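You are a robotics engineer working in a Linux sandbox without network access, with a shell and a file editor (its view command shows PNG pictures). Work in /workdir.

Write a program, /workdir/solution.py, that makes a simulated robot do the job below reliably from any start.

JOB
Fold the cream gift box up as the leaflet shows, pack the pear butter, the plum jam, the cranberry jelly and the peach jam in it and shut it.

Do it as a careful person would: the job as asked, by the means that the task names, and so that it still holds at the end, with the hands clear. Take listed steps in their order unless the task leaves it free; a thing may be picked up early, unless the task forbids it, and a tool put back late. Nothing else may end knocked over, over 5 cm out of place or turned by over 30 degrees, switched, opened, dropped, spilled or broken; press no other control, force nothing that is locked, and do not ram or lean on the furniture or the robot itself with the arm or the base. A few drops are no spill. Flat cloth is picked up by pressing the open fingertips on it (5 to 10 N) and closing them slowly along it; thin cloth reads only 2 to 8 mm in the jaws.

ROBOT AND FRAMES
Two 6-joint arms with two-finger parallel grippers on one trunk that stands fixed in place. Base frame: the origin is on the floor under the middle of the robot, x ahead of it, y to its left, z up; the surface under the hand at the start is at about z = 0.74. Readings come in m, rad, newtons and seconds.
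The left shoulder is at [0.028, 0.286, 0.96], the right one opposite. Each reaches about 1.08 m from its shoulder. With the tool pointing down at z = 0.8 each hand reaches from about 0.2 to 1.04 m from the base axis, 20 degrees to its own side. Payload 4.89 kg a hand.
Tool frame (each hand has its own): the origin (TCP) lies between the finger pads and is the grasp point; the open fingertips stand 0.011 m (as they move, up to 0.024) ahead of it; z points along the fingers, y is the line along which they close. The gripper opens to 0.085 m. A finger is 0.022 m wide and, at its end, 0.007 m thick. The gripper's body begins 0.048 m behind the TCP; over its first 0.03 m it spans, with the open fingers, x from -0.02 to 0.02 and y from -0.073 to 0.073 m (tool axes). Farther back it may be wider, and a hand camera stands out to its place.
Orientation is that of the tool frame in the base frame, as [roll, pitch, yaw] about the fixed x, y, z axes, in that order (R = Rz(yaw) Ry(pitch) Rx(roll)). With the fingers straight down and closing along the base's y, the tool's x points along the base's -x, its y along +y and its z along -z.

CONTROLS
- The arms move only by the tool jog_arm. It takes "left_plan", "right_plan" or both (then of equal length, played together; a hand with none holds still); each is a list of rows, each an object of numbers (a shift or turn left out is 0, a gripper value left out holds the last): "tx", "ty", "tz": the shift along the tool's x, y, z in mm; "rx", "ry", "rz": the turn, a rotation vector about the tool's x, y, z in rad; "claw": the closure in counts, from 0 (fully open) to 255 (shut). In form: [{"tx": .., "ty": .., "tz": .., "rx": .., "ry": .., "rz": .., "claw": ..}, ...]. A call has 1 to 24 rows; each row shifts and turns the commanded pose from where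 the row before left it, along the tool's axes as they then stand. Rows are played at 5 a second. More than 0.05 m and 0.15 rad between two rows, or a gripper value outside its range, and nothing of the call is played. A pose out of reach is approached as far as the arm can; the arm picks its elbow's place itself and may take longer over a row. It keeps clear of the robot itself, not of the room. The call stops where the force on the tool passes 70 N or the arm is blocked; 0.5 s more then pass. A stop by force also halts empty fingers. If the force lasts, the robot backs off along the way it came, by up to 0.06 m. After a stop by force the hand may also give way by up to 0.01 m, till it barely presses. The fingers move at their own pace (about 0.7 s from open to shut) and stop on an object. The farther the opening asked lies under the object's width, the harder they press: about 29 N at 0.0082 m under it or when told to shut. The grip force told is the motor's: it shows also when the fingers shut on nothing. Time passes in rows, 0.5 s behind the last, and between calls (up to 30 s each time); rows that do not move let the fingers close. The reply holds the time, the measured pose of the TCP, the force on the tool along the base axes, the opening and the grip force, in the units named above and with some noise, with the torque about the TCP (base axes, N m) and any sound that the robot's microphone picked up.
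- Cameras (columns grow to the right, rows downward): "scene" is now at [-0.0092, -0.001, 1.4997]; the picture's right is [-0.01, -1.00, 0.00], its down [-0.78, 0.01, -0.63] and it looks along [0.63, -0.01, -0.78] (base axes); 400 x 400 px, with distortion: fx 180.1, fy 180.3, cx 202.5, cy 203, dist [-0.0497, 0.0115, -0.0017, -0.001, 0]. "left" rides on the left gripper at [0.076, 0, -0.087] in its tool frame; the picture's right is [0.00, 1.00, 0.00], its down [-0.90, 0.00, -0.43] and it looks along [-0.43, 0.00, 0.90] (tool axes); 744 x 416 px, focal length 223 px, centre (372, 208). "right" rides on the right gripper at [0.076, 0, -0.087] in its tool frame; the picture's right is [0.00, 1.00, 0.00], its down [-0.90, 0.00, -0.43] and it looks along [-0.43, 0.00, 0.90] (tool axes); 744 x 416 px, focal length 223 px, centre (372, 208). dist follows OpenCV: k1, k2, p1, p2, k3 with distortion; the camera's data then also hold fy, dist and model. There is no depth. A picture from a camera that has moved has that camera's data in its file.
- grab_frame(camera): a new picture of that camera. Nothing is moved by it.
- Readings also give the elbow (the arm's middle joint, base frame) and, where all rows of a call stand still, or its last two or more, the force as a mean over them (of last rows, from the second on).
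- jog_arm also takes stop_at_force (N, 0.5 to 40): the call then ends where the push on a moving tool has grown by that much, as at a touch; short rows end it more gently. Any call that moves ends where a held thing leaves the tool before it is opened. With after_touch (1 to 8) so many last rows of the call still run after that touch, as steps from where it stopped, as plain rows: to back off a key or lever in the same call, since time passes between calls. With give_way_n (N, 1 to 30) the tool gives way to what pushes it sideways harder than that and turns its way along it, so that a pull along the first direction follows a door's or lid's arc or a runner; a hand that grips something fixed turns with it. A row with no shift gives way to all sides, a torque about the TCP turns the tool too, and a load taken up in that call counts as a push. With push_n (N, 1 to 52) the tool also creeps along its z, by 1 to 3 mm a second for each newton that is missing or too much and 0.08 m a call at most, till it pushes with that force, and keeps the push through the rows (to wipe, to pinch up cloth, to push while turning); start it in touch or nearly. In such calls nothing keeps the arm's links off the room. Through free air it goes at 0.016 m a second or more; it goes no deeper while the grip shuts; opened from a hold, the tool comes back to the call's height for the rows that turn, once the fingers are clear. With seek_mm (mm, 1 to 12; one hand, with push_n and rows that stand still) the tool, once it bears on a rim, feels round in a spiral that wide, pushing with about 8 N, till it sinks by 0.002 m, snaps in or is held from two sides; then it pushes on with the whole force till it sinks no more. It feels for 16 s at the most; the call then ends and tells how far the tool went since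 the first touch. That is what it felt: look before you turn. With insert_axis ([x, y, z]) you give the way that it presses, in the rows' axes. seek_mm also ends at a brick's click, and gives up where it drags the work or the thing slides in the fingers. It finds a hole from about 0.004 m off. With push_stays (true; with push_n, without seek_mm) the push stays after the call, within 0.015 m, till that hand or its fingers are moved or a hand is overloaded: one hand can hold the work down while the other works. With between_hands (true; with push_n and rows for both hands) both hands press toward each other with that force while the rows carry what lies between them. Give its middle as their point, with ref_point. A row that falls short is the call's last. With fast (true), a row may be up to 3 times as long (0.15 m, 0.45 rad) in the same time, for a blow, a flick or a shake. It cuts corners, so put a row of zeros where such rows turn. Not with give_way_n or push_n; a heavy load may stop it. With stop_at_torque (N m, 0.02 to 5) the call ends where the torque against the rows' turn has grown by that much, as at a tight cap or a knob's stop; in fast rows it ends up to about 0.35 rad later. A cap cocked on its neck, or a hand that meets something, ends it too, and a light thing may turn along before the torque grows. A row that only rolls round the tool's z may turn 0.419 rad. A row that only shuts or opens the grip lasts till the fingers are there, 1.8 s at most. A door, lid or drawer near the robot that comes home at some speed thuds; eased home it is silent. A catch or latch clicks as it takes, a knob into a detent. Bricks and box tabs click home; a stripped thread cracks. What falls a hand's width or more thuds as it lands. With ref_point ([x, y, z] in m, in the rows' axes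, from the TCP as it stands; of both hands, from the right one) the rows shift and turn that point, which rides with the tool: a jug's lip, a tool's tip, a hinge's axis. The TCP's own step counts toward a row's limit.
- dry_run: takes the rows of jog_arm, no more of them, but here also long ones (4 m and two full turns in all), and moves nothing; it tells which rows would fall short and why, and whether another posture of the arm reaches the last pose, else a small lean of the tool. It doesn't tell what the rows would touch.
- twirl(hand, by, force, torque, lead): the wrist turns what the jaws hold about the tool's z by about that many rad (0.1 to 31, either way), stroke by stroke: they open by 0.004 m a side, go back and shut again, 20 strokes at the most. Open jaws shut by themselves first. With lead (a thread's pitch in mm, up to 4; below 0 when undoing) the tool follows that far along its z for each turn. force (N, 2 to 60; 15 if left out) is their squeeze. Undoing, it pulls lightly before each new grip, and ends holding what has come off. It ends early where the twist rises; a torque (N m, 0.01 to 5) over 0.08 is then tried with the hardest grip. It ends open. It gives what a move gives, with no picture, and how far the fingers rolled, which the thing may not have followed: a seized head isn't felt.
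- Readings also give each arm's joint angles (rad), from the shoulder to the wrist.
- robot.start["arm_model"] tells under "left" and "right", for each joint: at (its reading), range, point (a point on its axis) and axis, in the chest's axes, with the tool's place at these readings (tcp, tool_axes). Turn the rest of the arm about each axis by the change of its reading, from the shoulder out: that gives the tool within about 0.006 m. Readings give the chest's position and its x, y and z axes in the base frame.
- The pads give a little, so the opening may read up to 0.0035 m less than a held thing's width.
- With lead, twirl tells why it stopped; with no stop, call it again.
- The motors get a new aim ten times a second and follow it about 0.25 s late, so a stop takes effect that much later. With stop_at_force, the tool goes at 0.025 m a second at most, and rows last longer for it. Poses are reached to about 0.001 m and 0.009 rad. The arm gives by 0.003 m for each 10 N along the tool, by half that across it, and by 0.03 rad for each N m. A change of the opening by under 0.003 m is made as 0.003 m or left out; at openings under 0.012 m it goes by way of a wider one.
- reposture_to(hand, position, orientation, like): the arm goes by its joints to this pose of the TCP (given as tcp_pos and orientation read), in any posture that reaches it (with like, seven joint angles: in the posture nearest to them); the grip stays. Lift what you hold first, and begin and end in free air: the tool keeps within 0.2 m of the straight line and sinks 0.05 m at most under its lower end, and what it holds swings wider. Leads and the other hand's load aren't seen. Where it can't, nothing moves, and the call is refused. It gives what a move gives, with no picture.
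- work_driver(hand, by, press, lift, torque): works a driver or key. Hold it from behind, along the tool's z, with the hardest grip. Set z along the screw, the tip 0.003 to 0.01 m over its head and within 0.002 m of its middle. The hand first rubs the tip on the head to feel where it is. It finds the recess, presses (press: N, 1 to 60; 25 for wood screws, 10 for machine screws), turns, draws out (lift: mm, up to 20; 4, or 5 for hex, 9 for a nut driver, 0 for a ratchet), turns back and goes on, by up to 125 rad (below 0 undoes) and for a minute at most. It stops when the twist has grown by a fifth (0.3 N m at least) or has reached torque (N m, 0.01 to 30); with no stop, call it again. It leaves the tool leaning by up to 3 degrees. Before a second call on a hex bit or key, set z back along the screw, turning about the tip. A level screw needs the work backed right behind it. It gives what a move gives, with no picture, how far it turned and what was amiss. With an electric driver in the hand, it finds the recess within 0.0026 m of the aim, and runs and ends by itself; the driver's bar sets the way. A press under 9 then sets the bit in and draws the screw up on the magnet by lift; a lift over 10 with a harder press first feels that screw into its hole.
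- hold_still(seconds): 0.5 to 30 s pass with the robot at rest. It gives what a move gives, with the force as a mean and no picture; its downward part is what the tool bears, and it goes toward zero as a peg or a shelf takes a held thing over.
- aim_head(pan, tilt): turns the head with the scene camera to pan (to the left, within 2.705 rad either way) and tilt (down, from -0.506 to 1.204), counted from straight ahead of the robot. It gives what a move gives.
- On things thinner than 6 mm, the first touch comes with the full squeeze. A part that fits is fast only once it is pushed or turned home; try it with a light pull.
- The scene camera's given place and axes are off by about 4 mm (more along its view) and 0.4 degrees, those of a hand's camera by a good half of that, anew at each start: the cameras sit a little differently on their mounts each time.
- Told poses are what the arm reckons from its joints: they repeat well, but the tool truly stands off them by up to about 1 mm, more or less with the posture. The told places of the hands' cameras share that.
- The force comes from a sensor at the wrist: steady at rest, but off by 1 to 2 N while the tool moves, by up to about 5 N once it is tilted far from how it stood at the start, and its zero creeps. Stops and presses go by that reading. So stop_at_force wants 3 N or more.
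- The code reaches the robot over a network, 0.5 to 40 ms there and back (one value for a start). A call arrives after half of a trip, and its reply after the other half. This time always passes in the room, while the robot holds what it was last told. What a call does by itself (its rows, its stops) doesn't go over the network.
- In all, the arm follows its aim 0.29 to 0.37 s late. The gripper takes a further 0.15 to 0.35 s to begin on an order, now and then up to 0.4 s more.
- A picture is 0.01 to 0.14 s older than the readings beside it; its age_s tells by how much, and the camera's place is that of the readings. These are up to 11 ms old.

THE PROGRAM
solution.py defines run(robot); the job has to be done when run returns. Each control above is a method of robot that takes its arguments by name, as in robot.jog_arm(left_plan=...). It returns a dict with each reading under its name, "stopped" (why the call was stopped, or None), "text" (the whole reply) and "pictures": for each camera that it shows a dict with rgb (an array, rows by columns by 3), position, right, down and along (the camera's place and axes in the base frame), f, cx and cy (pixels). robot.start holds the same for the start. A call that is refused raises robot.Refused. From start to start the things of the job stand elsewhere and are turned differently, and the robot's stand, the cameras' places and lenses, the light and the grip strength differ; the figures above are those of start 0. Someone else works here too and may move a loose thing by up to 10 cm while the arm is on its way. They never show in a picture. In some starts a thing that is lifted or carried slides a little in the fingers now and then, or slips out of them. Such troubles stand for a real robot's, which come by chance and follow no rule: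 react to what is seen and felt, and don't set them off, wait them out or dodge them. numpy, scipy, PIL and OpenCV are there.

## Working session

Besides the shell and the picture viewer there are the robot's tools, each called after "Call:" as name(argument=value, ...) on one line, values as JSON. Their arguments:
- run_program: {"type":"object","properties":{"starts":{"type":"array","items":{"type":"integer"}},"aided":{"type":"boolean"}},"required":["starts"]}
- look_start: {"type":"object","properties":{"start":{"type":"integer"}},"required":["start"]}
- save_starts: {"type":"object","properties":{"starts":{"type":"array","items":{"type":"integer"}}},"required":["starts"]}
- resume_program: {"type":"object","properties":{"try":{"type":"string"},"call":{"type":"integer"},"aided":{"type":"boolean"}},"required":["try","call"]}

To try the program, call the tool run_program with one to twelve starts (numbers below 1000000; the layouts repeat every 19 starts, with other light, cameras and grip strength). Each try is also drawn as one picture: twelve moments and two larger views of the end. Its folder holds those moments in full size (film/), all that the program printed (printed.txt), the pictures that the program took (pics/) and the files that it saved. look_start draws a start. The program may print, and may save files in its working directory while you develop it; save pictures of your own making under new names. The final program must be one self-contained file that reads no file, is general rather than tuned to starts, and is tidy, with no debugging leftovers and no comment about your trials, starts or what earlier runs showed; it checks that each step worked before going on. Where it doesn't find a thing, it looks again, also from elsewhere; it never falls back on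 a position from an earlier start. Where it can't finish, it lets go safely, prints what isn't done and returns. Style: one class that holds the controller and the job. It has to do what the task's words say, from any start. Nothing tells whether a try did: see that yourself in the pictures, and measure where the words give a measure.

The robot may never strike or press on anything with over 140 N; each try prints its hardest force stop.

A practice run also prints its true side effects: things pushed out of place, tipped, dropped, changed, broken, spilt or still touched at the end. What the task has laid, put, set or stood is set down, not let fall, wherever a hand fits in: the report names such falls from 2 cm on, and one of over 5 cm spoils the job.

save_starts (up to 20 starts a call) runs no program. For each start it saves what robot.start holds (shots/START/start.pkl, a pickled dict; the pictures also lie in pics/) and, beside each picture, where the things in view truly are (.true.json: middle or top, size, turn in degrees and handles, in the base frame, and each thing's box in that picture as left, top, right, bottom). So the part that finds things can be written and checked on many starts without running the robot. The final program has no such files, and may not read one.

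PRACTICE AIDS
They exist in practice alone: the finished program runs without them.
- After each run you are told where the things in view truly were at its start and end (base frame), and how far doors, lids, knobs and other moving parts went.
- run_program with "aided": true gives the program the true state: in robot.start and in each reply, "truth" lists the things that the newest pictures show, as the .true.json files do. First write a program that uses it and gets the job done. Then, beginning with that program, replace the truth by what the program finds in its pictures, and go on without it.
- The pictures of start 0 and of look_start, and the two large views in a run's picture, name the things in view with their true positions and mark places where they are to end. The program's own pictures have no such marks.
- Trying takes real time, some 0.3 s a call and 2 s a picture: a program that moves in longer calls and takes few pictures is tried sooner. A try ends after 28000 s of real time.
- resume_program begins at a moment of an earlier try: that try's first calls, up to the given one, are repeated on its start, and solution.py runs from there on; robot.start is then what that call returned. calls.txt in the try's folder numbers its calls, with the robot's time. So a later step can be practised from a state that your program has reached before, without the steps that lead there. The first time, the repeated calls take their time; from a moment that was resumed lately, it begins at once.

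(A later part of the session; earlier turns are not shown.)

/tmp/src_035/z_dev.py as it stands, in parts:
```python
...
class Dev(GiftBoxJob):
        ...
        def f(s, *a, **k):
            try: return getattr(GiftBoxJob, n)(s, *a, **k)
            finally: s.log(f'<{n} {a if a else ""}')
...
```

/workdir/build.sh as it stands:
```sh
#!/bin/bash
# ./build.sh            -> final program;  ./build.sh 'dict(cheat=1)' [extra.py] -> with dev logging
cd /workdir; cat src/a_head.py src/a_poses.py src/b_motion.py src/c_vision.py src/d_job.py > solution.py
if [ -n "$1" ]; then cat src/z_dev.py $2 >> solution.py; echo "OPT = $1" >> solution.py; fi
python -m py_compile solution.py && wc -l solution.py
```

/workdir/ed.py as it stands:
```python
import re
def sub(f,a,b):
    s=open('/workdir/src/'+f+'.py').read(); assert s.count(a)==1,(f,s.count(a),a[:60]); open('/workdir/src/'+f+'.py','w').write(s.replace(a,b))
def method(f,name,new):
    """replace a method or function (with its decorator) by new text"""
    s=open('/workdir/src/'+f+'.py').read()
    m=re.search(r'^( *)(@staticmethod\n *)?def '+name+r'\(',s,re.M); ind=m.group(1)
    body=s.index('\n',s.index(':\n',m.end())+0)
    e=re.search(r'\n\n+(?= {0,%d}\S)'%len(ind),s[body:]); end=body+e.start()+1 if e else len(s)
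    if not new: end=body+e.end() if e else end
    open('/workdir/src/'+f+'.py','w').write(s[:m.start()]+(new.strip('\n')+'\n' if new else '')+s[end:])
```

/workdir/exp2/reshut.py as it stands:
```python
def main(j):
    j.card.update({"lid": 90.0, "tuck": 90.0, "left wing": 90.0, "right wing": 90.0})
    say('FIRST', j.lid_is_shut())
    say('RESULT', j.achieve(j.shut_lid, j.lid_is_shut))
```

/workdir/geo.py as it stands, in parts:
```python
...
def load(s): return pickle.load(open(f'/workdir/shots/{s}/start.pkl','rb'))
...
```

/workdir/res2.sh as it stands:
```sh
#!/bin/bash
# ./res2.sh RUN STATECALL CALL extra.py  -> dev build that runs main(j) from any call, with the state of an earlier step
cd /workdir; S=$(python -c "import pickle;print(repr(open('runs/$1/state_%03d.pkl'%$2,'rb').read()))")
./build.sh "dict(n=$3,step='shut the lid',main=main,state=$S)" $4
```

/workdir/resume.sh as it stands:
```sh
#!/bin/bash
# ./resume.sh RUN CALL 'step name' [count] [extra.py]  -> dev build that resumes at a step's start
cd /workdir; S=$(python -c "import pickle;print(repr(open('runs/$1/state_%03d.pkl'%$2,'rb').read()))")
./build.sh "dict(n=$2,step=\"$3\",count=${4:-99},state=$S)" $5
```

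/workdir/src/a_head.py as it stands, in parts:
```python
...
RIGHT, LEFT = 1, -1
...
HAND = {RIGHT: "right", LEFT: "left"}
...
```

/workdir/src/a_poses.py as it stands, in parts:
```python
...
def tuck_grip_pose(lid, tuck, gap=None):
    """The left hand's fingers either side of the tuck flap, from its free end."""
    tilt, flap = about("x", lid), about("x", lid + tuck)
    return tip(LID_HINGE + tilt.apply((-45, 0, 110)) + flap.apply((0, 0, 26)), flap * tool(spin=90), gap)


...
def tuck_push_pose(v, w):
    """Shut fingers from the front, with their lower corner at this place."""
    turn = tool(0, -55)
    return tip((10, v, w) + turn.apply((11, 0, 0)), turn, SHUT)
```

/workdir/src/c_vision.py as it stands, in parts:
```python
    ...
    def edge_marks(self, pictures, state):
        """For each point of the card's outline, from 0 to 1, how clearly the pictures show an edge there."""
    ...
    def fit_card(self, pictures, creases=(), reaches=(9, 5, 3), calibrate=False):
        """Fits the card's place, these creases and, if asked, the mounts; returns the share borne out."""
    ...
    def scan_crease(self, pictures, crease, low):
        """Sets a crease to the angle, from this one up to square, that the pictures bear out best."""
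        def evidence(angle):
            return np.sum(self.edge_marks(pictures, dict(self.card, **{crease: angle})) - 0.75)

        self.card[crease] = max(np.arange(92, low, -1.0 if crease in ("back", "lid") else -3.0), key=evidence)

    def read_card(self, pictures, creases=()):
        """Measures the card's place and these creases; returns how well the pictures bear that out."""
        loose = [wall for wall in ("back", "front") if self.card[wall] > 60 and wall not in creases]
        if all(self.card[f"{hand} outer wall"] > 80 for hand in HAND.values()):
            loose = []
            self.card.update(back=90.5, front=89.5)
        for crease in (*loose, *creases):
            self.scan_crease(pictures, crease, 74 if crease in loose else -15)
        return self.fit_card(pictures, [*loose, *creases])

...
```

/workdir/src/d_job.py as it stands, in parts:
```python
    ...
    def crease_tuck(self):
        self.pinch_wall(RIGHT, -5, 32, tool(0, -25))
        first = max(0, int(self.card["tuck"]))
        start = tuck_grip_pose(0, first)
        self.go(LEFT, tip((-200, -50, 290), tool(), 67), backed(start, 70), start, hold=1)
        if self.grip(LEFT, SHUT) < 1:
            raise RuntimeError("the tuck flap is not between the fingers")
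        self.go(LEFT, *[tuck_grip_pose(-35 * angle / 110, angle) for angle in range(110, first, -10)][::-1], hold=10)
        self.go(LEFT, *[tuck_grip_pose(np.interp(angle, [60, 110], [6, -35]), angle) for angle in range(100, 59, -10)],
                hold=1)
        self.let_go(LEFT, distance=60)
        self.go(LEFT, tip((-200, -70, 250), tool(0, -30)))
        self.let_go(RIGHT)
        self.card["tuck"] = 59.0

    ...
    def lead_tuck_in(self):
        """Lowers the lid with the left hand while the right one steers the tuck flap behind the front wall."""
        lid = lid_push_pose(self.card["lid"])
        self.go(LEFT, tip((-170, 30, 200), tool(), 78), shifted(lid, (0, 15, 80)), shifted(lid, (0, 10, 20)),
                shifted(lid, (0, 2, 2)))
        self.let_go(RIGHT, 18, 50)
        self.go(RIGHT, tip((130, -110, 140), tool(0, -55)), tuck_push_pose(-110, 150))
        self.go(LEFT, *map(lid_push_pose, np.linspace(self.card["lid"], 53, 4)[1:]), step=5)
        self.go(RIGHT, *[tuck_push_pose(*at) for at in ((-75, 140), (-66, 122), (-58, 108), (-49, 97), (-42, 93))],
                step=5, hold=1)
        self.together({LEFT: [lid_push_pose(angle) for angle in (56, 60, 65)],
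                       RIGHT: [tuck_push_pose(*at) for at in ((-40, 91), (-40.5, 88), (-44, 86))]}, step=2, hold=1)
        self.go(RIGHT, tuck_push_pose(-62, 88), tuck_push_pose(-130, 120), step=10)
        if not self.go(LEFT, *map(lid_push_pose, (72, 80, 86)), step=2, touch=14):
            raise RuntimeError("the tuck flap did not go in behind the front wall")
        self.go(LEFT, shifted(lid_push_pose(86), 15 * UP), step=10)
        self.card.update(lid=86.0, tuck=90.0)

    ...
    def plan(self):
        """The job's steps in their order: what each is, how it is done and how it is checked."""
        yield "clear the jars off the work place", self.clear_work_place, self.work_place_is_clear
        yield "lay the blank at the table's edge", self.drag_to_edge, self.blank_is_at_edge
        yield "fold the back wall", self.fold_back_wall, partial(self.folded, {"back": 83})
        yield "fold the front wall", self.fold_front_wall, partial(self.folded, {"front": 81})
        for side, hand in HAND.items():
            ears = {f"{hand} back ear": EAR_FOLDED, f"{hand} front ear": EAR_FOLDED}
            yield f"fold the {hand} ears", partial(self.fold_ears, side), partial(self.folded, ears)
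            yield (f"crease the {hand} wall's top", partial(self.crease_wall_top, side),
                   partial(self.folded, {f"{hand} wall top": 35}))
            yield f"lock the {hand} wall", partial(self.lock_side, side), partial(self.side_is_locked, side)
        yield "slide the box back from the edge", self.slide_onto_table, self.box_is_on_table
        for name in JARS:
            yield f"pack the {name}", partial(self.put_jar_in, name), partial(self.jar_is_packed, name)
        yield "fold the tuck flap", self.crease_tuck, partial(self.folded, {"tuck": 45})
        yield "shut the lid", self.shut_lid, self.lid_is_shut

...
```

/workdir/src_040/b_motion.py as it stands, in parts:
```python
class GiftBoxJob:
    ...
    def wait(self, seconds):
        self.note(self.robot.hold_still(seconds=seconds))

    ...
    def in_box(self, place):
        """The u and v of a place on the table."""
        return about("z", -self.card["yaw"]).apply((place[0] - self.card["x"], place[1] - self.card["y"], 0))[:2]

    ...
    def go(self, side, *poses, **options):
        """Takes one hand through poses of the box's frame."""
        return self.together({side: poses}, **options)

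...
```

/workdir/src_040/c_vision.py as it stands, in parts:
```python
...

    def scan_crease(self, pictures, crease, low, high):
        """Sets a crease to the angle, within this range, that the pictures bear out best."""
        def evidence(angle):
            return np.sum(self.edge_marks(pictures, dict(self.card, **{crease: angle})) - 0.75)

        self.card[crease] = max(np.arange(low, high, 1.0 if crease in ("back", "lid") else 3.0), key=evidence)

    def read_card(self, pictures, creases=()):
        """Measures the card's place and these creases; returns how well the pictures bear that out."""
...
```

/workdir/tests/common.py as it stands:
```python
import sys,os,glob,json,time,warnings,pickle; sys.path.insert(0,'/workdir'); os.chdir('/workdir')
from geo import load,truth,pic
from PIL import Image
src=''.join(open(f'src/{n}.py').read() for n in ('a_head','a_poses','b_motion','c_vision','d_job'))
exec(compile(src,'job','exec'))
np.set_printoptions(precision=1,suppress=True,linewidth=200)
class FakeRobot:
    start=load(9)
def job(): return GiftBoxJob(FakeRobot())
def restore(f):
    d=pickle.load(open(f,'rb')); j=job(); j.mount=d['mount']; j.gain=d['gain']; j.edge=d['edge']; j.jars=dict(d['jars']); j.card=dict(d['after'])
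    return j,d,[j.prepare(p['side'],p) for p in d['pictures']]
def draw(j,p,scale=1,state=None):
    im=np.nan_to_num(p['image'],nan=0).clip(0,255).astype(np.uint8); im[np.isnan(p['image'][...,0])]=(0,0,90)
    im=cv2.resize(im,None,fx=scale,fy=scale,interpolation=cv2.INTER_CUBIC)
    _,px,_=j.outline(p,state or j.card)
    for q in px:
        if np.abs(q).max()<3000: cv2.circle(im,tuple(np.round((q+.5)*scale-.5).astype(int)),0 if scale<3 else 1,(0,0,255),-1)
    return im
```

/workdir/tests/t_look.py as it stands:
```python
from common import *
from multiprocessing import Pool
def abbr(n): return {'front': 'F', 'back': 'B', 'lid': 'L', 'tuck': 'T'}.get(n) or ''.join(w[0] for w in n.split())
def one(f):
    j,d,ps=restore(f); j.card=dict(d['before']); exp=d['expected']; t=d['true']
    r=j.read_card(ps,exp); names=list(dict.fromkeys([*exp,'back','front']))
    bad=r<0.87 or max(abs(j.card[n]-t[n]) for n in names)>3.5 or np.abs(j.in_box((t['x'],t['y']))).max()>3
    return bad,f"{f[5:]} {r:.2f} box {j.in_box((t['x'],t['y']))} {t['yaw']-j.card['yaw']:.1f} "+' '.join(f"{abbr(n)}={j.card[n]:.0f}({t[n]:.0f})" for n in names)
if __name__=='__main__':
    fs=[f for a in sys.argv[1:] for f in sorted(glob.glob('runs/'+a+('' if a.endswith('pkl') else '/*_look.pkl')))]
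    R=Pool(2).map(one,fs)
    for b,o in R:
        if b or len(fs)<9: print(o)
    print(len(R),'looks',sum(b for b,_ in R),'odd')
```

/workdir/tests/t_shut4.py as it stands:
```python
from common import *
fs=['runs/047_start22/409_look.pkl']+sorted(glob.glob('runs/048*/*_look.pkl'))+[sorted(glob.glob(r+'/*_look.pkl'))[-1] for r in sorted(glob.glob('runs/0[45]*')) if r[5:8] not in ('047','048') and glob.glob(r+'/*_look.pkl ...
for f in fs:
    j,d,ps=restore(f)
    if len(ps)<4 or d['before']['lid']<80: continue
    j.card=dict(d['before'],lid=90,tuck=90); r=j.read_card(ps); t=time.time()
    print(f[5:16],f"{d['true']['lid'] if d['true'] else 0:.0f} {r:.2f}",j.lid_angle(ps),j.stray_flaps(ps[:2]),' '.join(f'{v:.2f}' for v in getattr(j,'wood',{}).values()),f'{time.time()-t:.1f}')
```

```bash
cd /workdir && cp -r src src_049 && python - <<'EOF'
from ed import *
sub('a_poses','with their lower corner at this place','with their upper corner at this place')
sub('d_job','''        self.go(LEFT, *[tuck_grip_pose(-35 * angle / 110, angle) for angle in range(110, first, -10)][::-1], hold=10)
''','''        self.go(LEFT, *[tuck_grip_pose(-35 * angle / 110, angle) for angle in range(110, first, -10)][::-1])
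        self.wait(30)
''')
sub('d_job','''((-75, 140), (-66, 122), (-58, 108), (-49, 97), (-42, 93))''','''((-80, 138), (-76, 116), (-67, 100), (-55, 90), (-43, 86))''')
sub('d_job','''((-40, 91), (-40.5, 88), (-44, 86))''','''((-40, 86), (-40.5, 86), (-44, 86))''')
EOF
ls runs/043_start29/state_* | tail -2; ./resume.sh 043_start29 383 'fold the tuck flap'
```

```text
runs/043_start29/state_383.pkl
runs/043_start29/state_399.pkl
1418 solution.py
```

Call:
resume_program(try="043_start29", call=383, aided=true)

```text
start 29: the program ran to its end; ended at 921 s after 46 calls; force stops 0; side effects: none; picture: runs/050_start29/film.png
truly, at the start (base frame, m): cream gift box middle [0.745, 0.062, 0.741], turned -28.0 degrees; pear butter middle [0.665, 0.287, 0.758], turned -72.0 degrees; cream gift box inside top [0.747, 0.065, 0.742], turned -28.0 degrees; plum jam middle [0.78, 0.411, 0.758], turned -122.0 degrees; cranberry jelly middle [0.706, -0.196, 0.758], turned -115.0 degrees; peach jam middle [0.832, -0.261, 0.758], turned 88.0 degrees; cream gift box left inner wall middle [0.575, 0.153, 0.741], turned to -0.0 degrees (shut 90.0, open 0.0); cream gift box left wall top middle [0.604, 0.137, 0.741], turned to -0.0 degrees (shut 90.0, open 0.0); cream gift box left back ear middle [0.681, 0.193, 0.741], turned to 0.0 degrees (shut 90.0, open 0.0); cream gift box left outer wall middle [0.633, 0.122, 0.741], turned to -0.0 degrees (shut 90.0, open 0.0); cream gift box left lid wing middle [0.73, 0.268, 0.741], turned to 0.0 degrees (shut 90.0, open 0.0); cream gift box left front ear middle [0.601, 0.042, 0.741], turned to -0.0 degrees (shut 90.0, open 0.0); cream gift box back wall middle [0.786, 0.139, 0.741], turned to -0.0 degrees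 (shut 90.0, open 0.0); cream gift box lid middle [0.827, 0.214, 0.741], turned to -0.0 degrees (shut 90.0, open 0.0); cream gift box front wall middle [0.704, -0.015, 0.741], turned to 0.0 degrees (shut 90.0, open 0.0); cream gift box right front ear middle [0.809, -0.069, 0.741], turned to -0.0 degrees (shut 90.0, open 0.0)
truly, at the end (base frame, m): cream gift box left wall top middle [0.7, 0.095, 0.803], turned to 88.9 degrees (shut 90.0, open 0.0); cream gift box right wall top middle [0.707, -0.092, 0.803], turned to 88.8 degrees (shut 90.0, open 0.0); cream gift box left outer wall middle [0.7, 0.098, 0.772], turned to 89.6 degrees (shut 90.0, open 0.0); cream gift box right outer wall middle [0.707, -0.094, 0.772], turned to 89.6 degrees (shut 90.0, open 0.0); cream gift box right lid wing middle [0.706, -0.086, 0.778], turned to 88.3 degrees (shut 90.0, open 0.0); cream gift box left inner wall middle [0.7, 0.093, 0.773], turned to 90.5 degrees (shut 90.0, open 0.0); cream gift box right inner wall middle [0.706, -0.09, 0.773], turned to 91.2 degrees (shut 90.0, open 0.0); cream gift box lid middle [0.703, 0.002, 0.801], turned to 91.0 degrees (shut 90.0, open 0.0); cream gift box front wall middle [0.647, 0.0, 0.772], turned to 89.2 degrees (shut 90.0, open 0.0); cream gift box tuck flap middle [0.649, 0.0, 0.771], turned to 88.6 degrees (shut 90.0, open 0.0)
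truly, parts that move: cream gift box left inner wall turns from 90 (shut) to 0 (open) degrees: -0 at the start, -0 to 95.3 on the way, 90.5 at the end; cream gift box left wall top turns from 90 (shut) to 0 (open) degrees: -0 at the start, -1 to 103.9 on the way, 88.9 at the end; cream gift box left back ear turns from 90 (shut) to 0 (open) degrees: 0 at the start, -27.6 to 157.3 on the way, 89.5 at the end; cream gift box left outer wall turns from 90 (shut) to 0 (open) degrees: -0 at the start, -0.1 to 90.4 on the way, 89.6 at the end; cream gift box left lid wing turns from 90 (shut) to 0 (open) degrees: 0 at the start, 0 to 93.4 on the way, 89 at the end; cream gift box left front ear turns from 90 (shut) to 0 (open) degrees: -0 at the start, -27.7 to 148.6 on the way, 89.5 at the end; cream gift box back wall turns from 90 (shut) to 0 (open) degrees: -0 at the start, -1.1 to 152.1 on the way, 91.2 at the end; cream gift box lid turns from 90 (shut) to 0 (open) degrees: -0 at the start, -29.9 to 91 on the way, 91 at the end
The box is folded, packed and shut.
```

```bash
cd /workdir && cat > lid.sh <<'EOF'
#!/bin/bash
cd /workdir; r=${1:-$(ls runs | tail -1)}; echo $r; sed -E 's/ [0-9]+s +/ /; s/ g[0-9.]+ e[0-9./]+//g' runs/$r/dev.txt | tr -s ' ' | cut -c1-150 | grep -E "L=|T=|TROUBLE|STOP|RESULT|LID|FIRST|r\[ ?(8|9|10|11)\.[0-9]? -[45]" | tail -${2:-24}
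EOF
chmod +x lid.sh; ./lid.sh
```

```text
050_start29
[388] l[-43.7 93.4 162.2] F[-3.1 1.1 6.9] | B=85 L=-28 T=108 | box [-0.5 -1.6] -0.3
[390] l[-44. 20. 183.] F[-4.4 1.2 3.1] | B=91 L=4 T=62 | box [-0.5 -1.6] -0.3
[391] l[-44.4 20.3 181.9] F[-4.5 0.3 1.9] | L=-3 | box [-0.5 -1.6] -0.3
[399] LOOK 0.93 at 702 3 -87.6 moved 2.8 T=57(62) B=90(91) F=90(89) | | box [-0.7 -4.4] -0.4
[403] l[-85.1 22.2 123.9] F[2.4 0.9 0.7] r[ 85.1 22.2 122.7] F[-3.9 -0. -0.6] | L=-1 rw=93 lw=93 | box [-0.4 1.6] -0.4
[407] l[-180.4 -59.3 202. ] F[-1.1 -0.1 0.8] | L=37 | box [0.6 2.5] -0.4
[412] l[-4.7 26.5 84.4] F[-0.7 1.9 2.7] | L=53 | box [0.6 1.5] -0.4
[413] r[ 9.5 -49.5 78.2] F[ 0.4 -2.4 0.4] | T=112 | box [0.6 1.5] -0.4
[414] l[-4.5 22.2 77. ] F[-1.3 3.7 5.2] r[ 9.5 -50.2 77.9] F[ 0.9 -3.2 -0.3] | L=62 | box [0.6 1.5] -0.4
[415] r[ 10. -136.6 112.1] F[ 0.8 0.2 -0.2] | L=64 T=105 | box [0.6 1.5] -0.4
[416] l[-4.7 9. 57.3] F[1. 0.8 1.5] | L=86 T=94 | box [0.5 0.5] -0.4
[419] l[ -4.8 -36.2 51.2] F[-0.5 0.7 1.9] | L=91 T=89 | box [0.5 0.5] -0.4
 [429] LID 89 strays []
```

```bash
cd /workdir && python - <<'EOF'
from ed import *
method('c_vision','read_card','''
    def read_card(self, pictures, creases=()):
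        """Measures the card's place and these creases; returns how well the pictures bear that out."""
        walls = [wall for wall in ("back", "front") if self.card[wall] > 60 and wall not in creases]
        if self.card["lid"] > 30:
            walls = []
            self.card.update(back=90.5, front=89.5)
        for crease in (*walls, *creases):
            self.scan_crease(pictures, crease, 74 if crease in walls else -15)
        return self.fit_card(pictures, [*walls, *creases])
''')
EOF
sed -i 's/say(.RESULT., j.achieve(j.shut_lid, j.lid_is_shut))/j.attempt(j.shut_lid); say("RESULT", j.lid_is_shut())/' exp2/reshut.py; ./res2.sh 043_start22 384 402 exp2/reshut.py
```

```text
1422 solution.py
```

Call:
resume_program(try="047_start22", call=402, aided=true)

```text
start 22: the program ran to its end; ended at 933 s after 34 calls; force stops 0; side effects: none; picture: runs/051_start22/film.png
truly, at the start (base frame, m): cream gift box middle [0.717, 0.041, 0.741], turned -115.0 degrees; pear butter middle [0.916, 0.381, 0.758], turned 136.0 degrees; cream gift box inside top [0.721, 0.039, 0.742], turned -115.0 degrees; plum jam middle [0.811, 0.269, 0.758], turned 153.0 degrees; cranberry jelly middle [0.892, -0.279, 0.758], turned 65.0 degrees; peach jam middle [0.777, -0.367, 0.758], turned 146.0 degrees; cream gift box right inner wall middle [0.637, -0.135, 0.741], turned to 0.0 degrees (shut 90.0, open 0.0); cream gift box right wall top middle [0.65, -0.105, 0.741], turned to 0.0 degrees (shut 90.0, open 0.0); cream gift box right outer wall middle [0.664, -0.075, 0.741], turned to -0.0 degrees (shut 90.0, open 0.0); cream gift box right front ear middle [0.59, -0.031, 0.741], turned to -0.0 degrees (shut 90.0, open 0.0); cream gift box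 right back ear middle [0.745, -0.102, 0.741], turned to 0.0 degrees (shut 90.0, open 0.0); cream gift box left front ear middle [0.688, 0.184, 0.741], turned to -0.0 degrees (shut 90.0, open 0.0); cream gift box front wall middle [0.638, 0.077, 0.741], turned to 0.0 degrees (shut 90.0, open 0.0); cream gift box right lid wing middle [0.829, -0.132, 0.741], turned to 0.0 degrees (shut 90.0, open 0.0); cream gift box left wall top middle [0.783, 0.187, 0.741], turned to 0.0 degrees (shut 90.0, open 0.0); cream gift box left outer wall middle [0.77, 0.156, 0.741], turned to -0.0 degrees (shut 90.0, open 0.0)
truly, at the end (base frame, m): cream gift box right wall top middle [0.698, -0.087, 0.803], turned to 89.8 degrees (shut 90.0, open 0.0); cream gift box left wall top middle [0.695, 0.1, 0.803], turned to 87.2 degrees (shut 90.0, open 0.0); cream gift box right outer wall middle [0.698, -0.09, 0.772], turned to 89.6 degrees (shut 90.0, open 0.0); cream gift box right lid wing middle [0.698, -0.082, 0.778], turned to 88.5 degrees (shut 90.0, open 0.0); cream gift box left outer wall middle [0.695, 0.102, 0.772], turned to 89.6 degrees (shut 90.0, open 0.0); cream gift box right inner wall middle [0.698, -0.085, 0.773], turned to 90.1 degrees (shut 90.0, open 0.0); cream gift box left inner wall middle [0.695, 0.097, 0.773], turned to 92.2 degrees (shut 90.0, open 0.0); cream gift box lid middle [0.697, 0.006, 0.801], turned to 90.9 degrees (shut 90.0, open 0.0); cream gift box front wall middle [0.64, 0.006, 0.772], turned to 89.2 degrees (shut 90.0, open 0.0); cream gift box tuck flap middle [0.642, 0.006, 0.771], turned to 88.7 degrees (shut 90.0, open 0.0); cream gift box back wall middle [0.752, 0.007, 0.772], turned to 91.2 degrees (shut 90.0, open 0.0)
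truly, parts that move: cream gift box right inner wall turns from 90 (shut) to 0 (open) degrees: 0 at the start, 0 to 90.2 on the way, 90.1 at the end; cream gift box right wall top turns from 90 (shut) to 0 (open) degrees: 0 at the start, 0 to 89.9 on the way, 89.8 at the end; cream gift box right outer wall turns from 90 (shut) to 0 (open) degrees: -0 at the start, -0 to 89.6 on the way, 89.6 at the end; cream gift box right front ear turns from 90 (shut) to 0 (open) degrees: -0 at the start, -0 to -0 on the way, -0 at the end; cream gift box right back ear turns from 90 (shut) to 0 (open) degrees: 0 at the start, 0 to 0 on the way, 0 at the end; cream gift box left front ear turns from 90 (shut) to 0 (open) degrees: -0 at the start, -0 to -0 on the way, -0 at the end; cream gift box front wall turns from 90 (shut) to 0 (open) degrees: 0 at the start, 0 to 91.1 on the way, 89.2 at the end; cream gift box right lid wing turns from 90 (shut) to 0 (open) degrees: 0 at the start, 0 to 88.5 on the way, 88.5 at the end
```

```bash
cd /workdir && ./lid.sh "" 16
```

```text
051_start22
 [410] LID 66 strays ['tuck']
FIRST False
[420] r[ 10.5 -50.2 75.6] F[-1.5 -2.7 -1.1]
[421] l[-5.3 21.5 75.1] F[-0.5 2.8 3.5] r[ 10.6 -51.4 75.4] F[-1.5 -2.5 -1.1]
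 [436] LID 89 strays []
RESULT True
```

```bash
cd /workdir && cp -r src src_051 && ./build.sh && awk 'length>120{print FILENAME": "FNR": "length}' solution.py; python -m pyflakes solution.py 2>&1 | head; python - <<'EOF'
import re,ast
s=open('/workdir/solution.py').read(); t=ast.parse(s)
names=[n.name for n in ast.walk(t) if isinstance(n,ast.FunctionDef)]+[x.id for n in t.body if isinstance(n,ast.Assign) for tg in n.targets for x in ast.walk(tg) if isinstance(x,ast.Name)]
print([n for n in names if len(re.findall(r'\b'+n+r'\b',s))<2])
print([n.name for n in t.body if isinstance(n,ast.ClassDef)], re.findall(r'open\(|pickle|truth',s))
EOF
cd tests && OMP_NUM_THREADS=1 python t_look.py '043_start2[2-5]' | tail -8; cd ..
```

```text
1332 solution.py
python3.13: No module named pyflakes
['__init__']
['GiftBoxJob'] []
043_start22/383_look.pkl 0.97 box [-0.2  2.7] 0.3 T=58(59) B=89(91) F=93(89)
043_start22/412_look.pkl 0.89 box [0.9 0.1] -0.3 L=91(91) T=81(89) lw=92(89) rw=83(88) B=90(91) F=90(89)
043_start22/425_look.pkl 0.90 box [1.5 0.2] -0.2 L=91(91) T=81(89) lw=92(89) rw=92(88) B=90(91) F=90(89)
043_start23/399_look.pkl 0.90 box [-0.8  1.1] -0.3 L=90(91) T=85(89) lw=89(89) rw=92(88) B=90(91) F=90(89)
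043_start24/380_look.pkl 0.96 box [-0.1  3.3] -0.2 T=60(59) B=88(91) F=94(89)
043_start24/409_look.pkl 0.90 box [-0.3  1.4] -0.2 L=90(91) T=80(89) lw=93(89) rw=92(88) B=90(91) F=90(89)
043_start25/383_look.pkl 0.92 box [1.5 1. ] -0.1 L=90(91) T=92(89) lw=92(89) rw=92(88) B=90(91) F=90(89)
69 looks 7 odd
```

```bash
cd /workdir/tests && cat > t_tuck.py <<'EOF'
from common import *
from multiprocessing import Pool
def one(f):
    d=pickle.load(open(f,'rb'))
    if list(d['expected'])!=['tuck']: return
    j,d,ps=restore(f); t=d['true']; o=f[5:16]
    for cr in (['tuck'],['lid','tuck'],['tuck','lid']):
        j.card=dict(d['before']); r=j.read_card(ps,cr)
        o+=f" | {r:.2f} v{j.in_box((t['x'],t['y']))[1]:5.1f} L{j.card['lid']:3.0f} T{j.card['tuck']:3.0f} B{j.card['back']:3.0f} F{j.card['front']:3.0f}"
    return o+f" || L{t['lid']:.0f} T{t['tuck']:.0f}"
fs=[f for r in sorted(glob.glob('runs/04[13]_*')+glob.glob('runs/050*')) for f in sorted(glob.glob(r+'/*_look.pkl'))[-3:]]
for o in Pool(2).map(one,fs):
    if o: print(o)
EOF
OMP_NUM_THREADS=1 python t_tuck.py
```

```text
041_start14 | 0.96 v  3.3 L  0 T 58 B 88 F 94 | 0.96 v  2.8 L -3 T 59 B 90 F 93 | 0.96 v  2.8 L -3 T 59 B 90 F 93 || L-3 T59
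041_start15 | 0.96 v  2.9 L  0 T 59 B 88 F 93 | 0.97 v  2.6 L -5 T 61 B 91 F 93 | 0.97 v  2.6 L -5 T 61 B 91 F 93 || L-3 T59
041_start16 | 0.97 v  2.3 L  0 T 58 B 88 F 93 | 0.97 v  2.2 L -5 T 60 B 91 F 93 | 0.97 v  2.2 L -5 T 60 B 91 F 93 || L-3 T59
041_start17 | 0.95 v  2.1 L  0 T 59 B 89 F 91 | 0.95 v  2.2 L -1 T 59 B 89 F 91 | 0.95 v  2.1 L -1 T 59 B 89 F 91 || L-1 T59
041_start18 | 0.96 v  3.0 L  0 T 59 B 88 F 93 | 0.96 v  2.9 L -5 T 61 B 91 F 93 | 0.96 v  2.9 L -5 T 61 B 91 F 93 || L-3 T59
041_start20 | 0.95 v  2.9 L  0 T 60 B 88 F 93 | 0.95 v  2.8 L -3 T 61 B 90 F 93 | 0.96 v  2.8 L -3 T 61 B 90 F 93 || L-2 T59
041_start21 | 0.95 v  1.1 L  0 T 58 B 89 F 92 | 0.96 v  0.9 L -7 T 60 B 93 F 92 | 0.96 v  1.0 L -6 T 60 B 93 F 92 || L-2 T59
043_start19 | 0.95 v  2.4 L  0 T 60 B 88 F 93 | 0.95 v  1.7 L -7 T 61 B 92 F 93 | 0.94 v  1.6 L -7 T 61 B 92 F 93 || L-4 T59
043_start22 | 0.97 v  2.7 L  0 T 58 B 89 F 93 | 0.97 v  2.7 L -3 T 60 B 91 F 93 | 0.97 v  2.7 L -3 T 60 B 91 F 93 || L-2 T59
043_start23 | 0.96 v  2.5 L  0 T 59 B 89 F 93 | 0.96 v  2.4 L -3 T 61 B 91 F 93 | 0.96 v  2.4 L -4 T 61 B 91 F 93 || L-2 T59
043_start24 | 0.96 v  3.3 L  0 T 60 B 88 F 94 | 0.96 v  3.2 L -5 T 62 B 91 F 94 | 0.96 v  3.2 L -5 T 62 B 91 F 94 || L-3 T59
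043_start25 | 0.96 v  2.6 L  0 T 59 B 88 F 92 | 0.96 v  2.3 L -4 T 60 B 91 F 92 | 0.96 v  2.3 L -4 T 60 B 91 F 92 || L-2 T59
043_start28 | 0.95 v  3.9 L  0 T 60 B 89 F 94 | 0.96 v  4.0 L -3 T 61 B 91 F 94 | 0.96 v  4.0 L -3 T 61 B 91 F 94 || L-1 T59
043_start29 | 0.95 v  0.4 L  0 T 57 B 89 F 93 | 0.96 v  0.2 L -5 T 59 B 92 F 92 | 0.96 v  0.3 L -5 T 59 B 92 F 93 || L-2 T59
043_start34 | 0.95 v  3.6 L  0 T 59 B 88 F 93 | 0.96 v -0.1 L -6 T 60 B 94 F 90 | 0.96 v -0.1 L -6 T 60 B 94 F 90 || L-2 T59
043_start35 | 0.96 v  2.0 L  0 T 58 B 89 F 91 | 0.97 v  2.1 L -4 T 60 B 92 F 91 | 0.97 v  2.1 L -4 T 60 B 92 F 91 || L-1 T58
050_start29 | 0.96 v  1.4 L  0 T 60 B 88 F 93 | 0.96 v -0.4 L -7 T 62 B 93 F 91 | 0.96 v -0.4 L -7 T 62 B 93 F 91 || L-3 T62
```

```bash
cd /workdir/tests && cat > t_tuck.py <<'EOF'
from common import *
from multiprocessing import Pool
def one(f):
    d=pickle.load(open(f,'rb'))
    if list(d['expected'])!=['tuck']: return
    j,d,ps=restore(f); t=d['true']; o=f[5:16]
    for cr in (['lid','tuck'],['back','lid','tuck']):
        j.card=dict(d['before'],back=90.5,front=89.5)
        for c in ('lid','tuck'): j.scan_crease(ps,c,-15)
        r=j.fit_card(ps,cr); e=j.in_box((t['x'],t['y']))
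        o+=f" | {r:.2f} u{e[0]:5.1f} v{e[1]:5.1f} L{j.card['lid']:3.0f} T{j.card['tuck']:3.0f} B{j.card['back']:3.0f}"
    j.card=dict(d['before']); e=j.in_box((t['x'],t['y']))
    return o+f" || L{t['lid']:.0f} T{t['tuck']:.0f} before v{e[1]:5.1f}"
fs=[f for r in sorted(glob.glob('runs/04[13]_*')+glob.glob('runs/050*')) for f in sorted(glob.glob(r+'/*_look.pkl'))[-3:]]
for o in Pool(2).map(one,fs):
    if o: print(o)
EOF
OMP_NUM_THREADS=1 python t_tuck.py
```

```text
041_start14 | 0.96 u -1.0 v -1.0 L -2 T 57 B 90 | 0.96 u -0.9 v -1.1 L -7 T 59 B 94 || L-3 T59 before v -0.8
041_start15 | 0.96 u -0.6 v -0.9 L -2 T 58 B 90 | 0.96 u -0.6 v -1.0 L -8 T 61 B 95 || L-3 T59 before v -1.6
041_start16 | 0.96 u -0.4 v -1.5 L -2 T 58 B 90 | 0.97 u -0.4 v -1.6 L -8 T 60 B 95 || L-3 T59 before v -1.0
041_start17 | 0.96 u  1.2 v  1.2 L -2 T 60 B 90 | 0.95 u  1.2 v  1.3 L -2 T 59 B 90 || L-1 T59 before v -0.9
041_start18 | 0.96 u -0.8 v -0.3 L -2 T 59 B 90 | 0.96 u -0.8 v -0.5 L -8 T 61 B 94 || L-3 T59 before v -0.5
041_start20 | 0.96 u -0.8 v -1.0 L -2 T 59 B 90 | 0.96 u -0.8 v -1.2 L -6 T 61 B 93 || L-2 T59 before v -2.1
041_start21 | 0.96 u  0.7 v -0.9 L -1 T 58 B 90 | 0.96 u  0.7 v -1.2 L -8 T 60 B 95 || L-2 T59 before v -1.1
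043_start19 | 0.94 u -0.4 v -1.6 L -2 T 59 B 90 | 0.94 u -0.3 v -1.8 L-10 T 61 B 96 || L-4 T59 before v -3.3
043_start22 | 0.96 u -0.2 v -1.0 L -1 T 57 B 90 | 0.97 u -0.2 v -1.1 L -7 T 60 B 95 || L-2 T59 before v -1.0
043_start23 | 0.96 u -0.7 v  1.6 L -2 T 60 B 90 | 0.96 u -0.7 v  1.5 L -4 T 61 B 92 || L-2 T59 before v -0.5
043_start24 | 0.96 u -0.2 v -1.0 L -2 T 59 B 90 | 0.96 u -0.2 v -1.1 L -8 T 62 B 95 || L-3 T59 before v -1.6
043_start25 | 0.96 u -0.3 v -0.1 L -2 T 58 B 90 | 0.96 u -0.2 v -0.4 L -5 T 59 B 93 || L-2 T59 before v -0.5
043_start28 | 0.95 u  0.2 v -0.3 L -0 T 59 B 90 | 0.95 u  0.2 v -0.5 L -7 T 61 B 95 || L-1 T59 before v  0.2
043_start29 | 0.95 u -0.5 v -2.7 L -1 T 56 B 90 | 0.95 u -0.5 v -2.9 L -8 T 59 B 95 || L-2 T59 before v -2.6
043_start34 | 0.95 u  0.4 v -0.6 L -1 T 58 B 90 | 0.96 u  0.4 v -0.7 L -7 T 60 B 94 || L-2 T59 before v -1.2
043_start35 | 0.96 u -0.3 v  1.1 L -1 T 58 B 90 | 0.97 u -0.2 v  1.0 L -5 T 60 B 93 || L-1 T58 before v  1.8
050_start29 | 0.95 u -0.7 v -2.0 L -1 T 59 B 90 | 0.96 u -0.6 v -2.1 L -9 T 62 B 95 || L-3 T62 before v -1.6
```

```bash
cd /workdir && python - <<'EOF'
from ed import *
sub('c_vision','''        if self.card["lid"] > 30:
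''','''        if all(self.card[f"{hand} outer wall"] > 80 for hand in HAND.values()):
''')
sub('d_job','partial(self.folded, {"tuck": 45})','partial(self.folded, {"lid": -12, "tuck": 45})')
EOF
cd tests && cat > t_locked.py <<'EOF'
from common import *
from multiprocessing import Pool
def one(f):
    d=pickle.load(open(f,'rb'))
    if d['before']['left outer wall']<80 or d['before']['lid']>30 or 'tuck' in d['expected']: return
    j,d,ps=restore(f); t=d['true']; old=j.in_box((t['x'],t['y']))
    j.card=dict(d['before']); r=j.read_card(ps,d['expected'])
    return [r,*old,*j.in_box((t['x'],t['y'])),t['yaw']-j.card['yaw'],j.card['left outer wall']]
R=np.array([o for o in Pool(2).map(one,sorted(glob.glob('runs/04[13]_*/*_look.pkl'))) if o]); np.set_printoptions(precision=2)
print(len(R),'support, old u v, new u v, yaw, low'); print(R.mean(0),R.std(0),R.min(0),R.max(0),sep='\n')
EOF
OMP_NUM_THREADS=1 python t_locked.py; python t_shut4.py | awk '{print $2,$3,$4,$5}' | paste - - - - - - ; cd ..; ./build.sh
```

```text
101 support, old u v, new u v, yaw, low
[ 0.91 -0.39 -1.14 -0.39 -0.6   0.04 89.15]
[0.04 0.64 1.05 0.65 1.71 0.33 0.42]
[ 0.75 -1.4  -4.75 -1.41 -7.37 -0.59 88.42]
[ 0.96  1.13  1.81  1.15  2.45  0.86 89.91]
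71 0.88 92 ['tuck']	77 0.90 76 []	82 0.92 81 []	85 0.93 85 []	91 0.93 89 []	91 0.92 89 []
91 0.92 89 []	91 0.92 89 []	91 0.92 89 []	91 0.91 90 []	91 0.93 89 []	91 0.92 89 []
91 0.90 90 []	91 0.90 90 []	91 0.91 90 []	91 0.93 89 []	91 0.91 90 []	91 0.91 89 []
91 0.91 89 []	91 0.91 89 []	91 0.92 89 []	91 0.91 90 []	91 0.92 90 []	91 0.92 89 []
70 0.88 92 ['tuck']	91 0.92 89 []	0 0.92 89 []			
1332 solution.py
```

```bash
cd /workdir && python - <<'EOF'
from ed import *
method('c_vision','scan_crease','''
    def scan_crease(self, pictures, crease, low, high):
        """Sets a crease to the angle between these two that the pictures bear out best."""
        def evidence(angle):
            return np.sum(self.edge_marks(pictures, dict(self.card, **{crease: angle})) - 0.75)

        self.card[crease] = max(np.arange(high, low, -1.0 if crease in ("back", "lid") else -3.0), key=evidence)
''')
method('c_vision','read_card','''
    def read_card(self, pictures, creases=()):
        """Measures the card's place, these creases and any that may have given; returns how well that fits."""
        ranges = {wall: (74, 92) for wall in ("back", "front") if self.card[wall] > 60}
        if all(self.card[f"{hand} outer wall"] > 80 for hand in HAND.values()):
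            self.card.update(back=90.5, front=89.5)
            ranges = {"lid": (-15, 10)} if self.card["lid"] < 30 else {}
        ranges.update(dict.fromkeys(creases, (-15, 92)))
        for crease, limits in ranges.items():
            self.scan_crease(pictures, crease, *limits)
        return self.fit_card(pictures, list(ranges))
''')
sub('d_job','partial(self.folded, {"lid": -12, "tuck": 45})','partial(self.folded, {"tuck": 45})')
EOF
cd tests; sed -i "s/ or 'tuck' in d\['expected'\]//" t_locked.py; OMP_NUM_THREADS=1 python t_locked.py; OMP_NUM_THREADS=1 python t_look.py '043_start2[3-5]' '043_start3*' | tail -8
```

```text
117 support, old u v, new u v, yaw, low
[ 0.93 -0.37 -0.64 -0.36 -0.39  0.07 89.14]
[0.02 0.64 1.64 0.64 1.29 0.33 0.42]
[ 0.89 -1.4  -4.75 -1.4  -2.74 -0.57 88.43]
[ 0.96  1.24  3.86  1.23  3.3   0.83 89.91]
043_start23/399_look.pkl 0.90 box [-0.8  1.1] -0.3 L=90(91) T=85(89) lw=89(89) rw=92(88) B=90(91) F=90(89)
043_start24/409_look.pkl 0.90 box [-0.3  1.4] -0.2 L=90(91) T=80(89) lw=93(89) rw=92(88) B=90(91) F=90(89)
043_start25/383_look.pkl 0.92 box [1.5 1. ] -0.1 L=90(91) T=92(89) lw=92(89) rw=92(88) B=90(91) F=90(89)
043_start34/433_look.pkl 0.91 box [1.1 0.3] -0.5 L=91(91) T=83(89) lw=92(89) rw=92(88) B=90(91) F=90(89)
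043_start35/408_look.pkl 0.90 box [-0.8  0.8] -0.4 L=91(91) T=95(89) lw=92(89) rw=86(88) B=90(91) F=90(89)
85 looks 5 odd
```

```bash
cd /workdir && ./build.sh && cp solution.py final_052.py
```

```text
1333 solution.py
```

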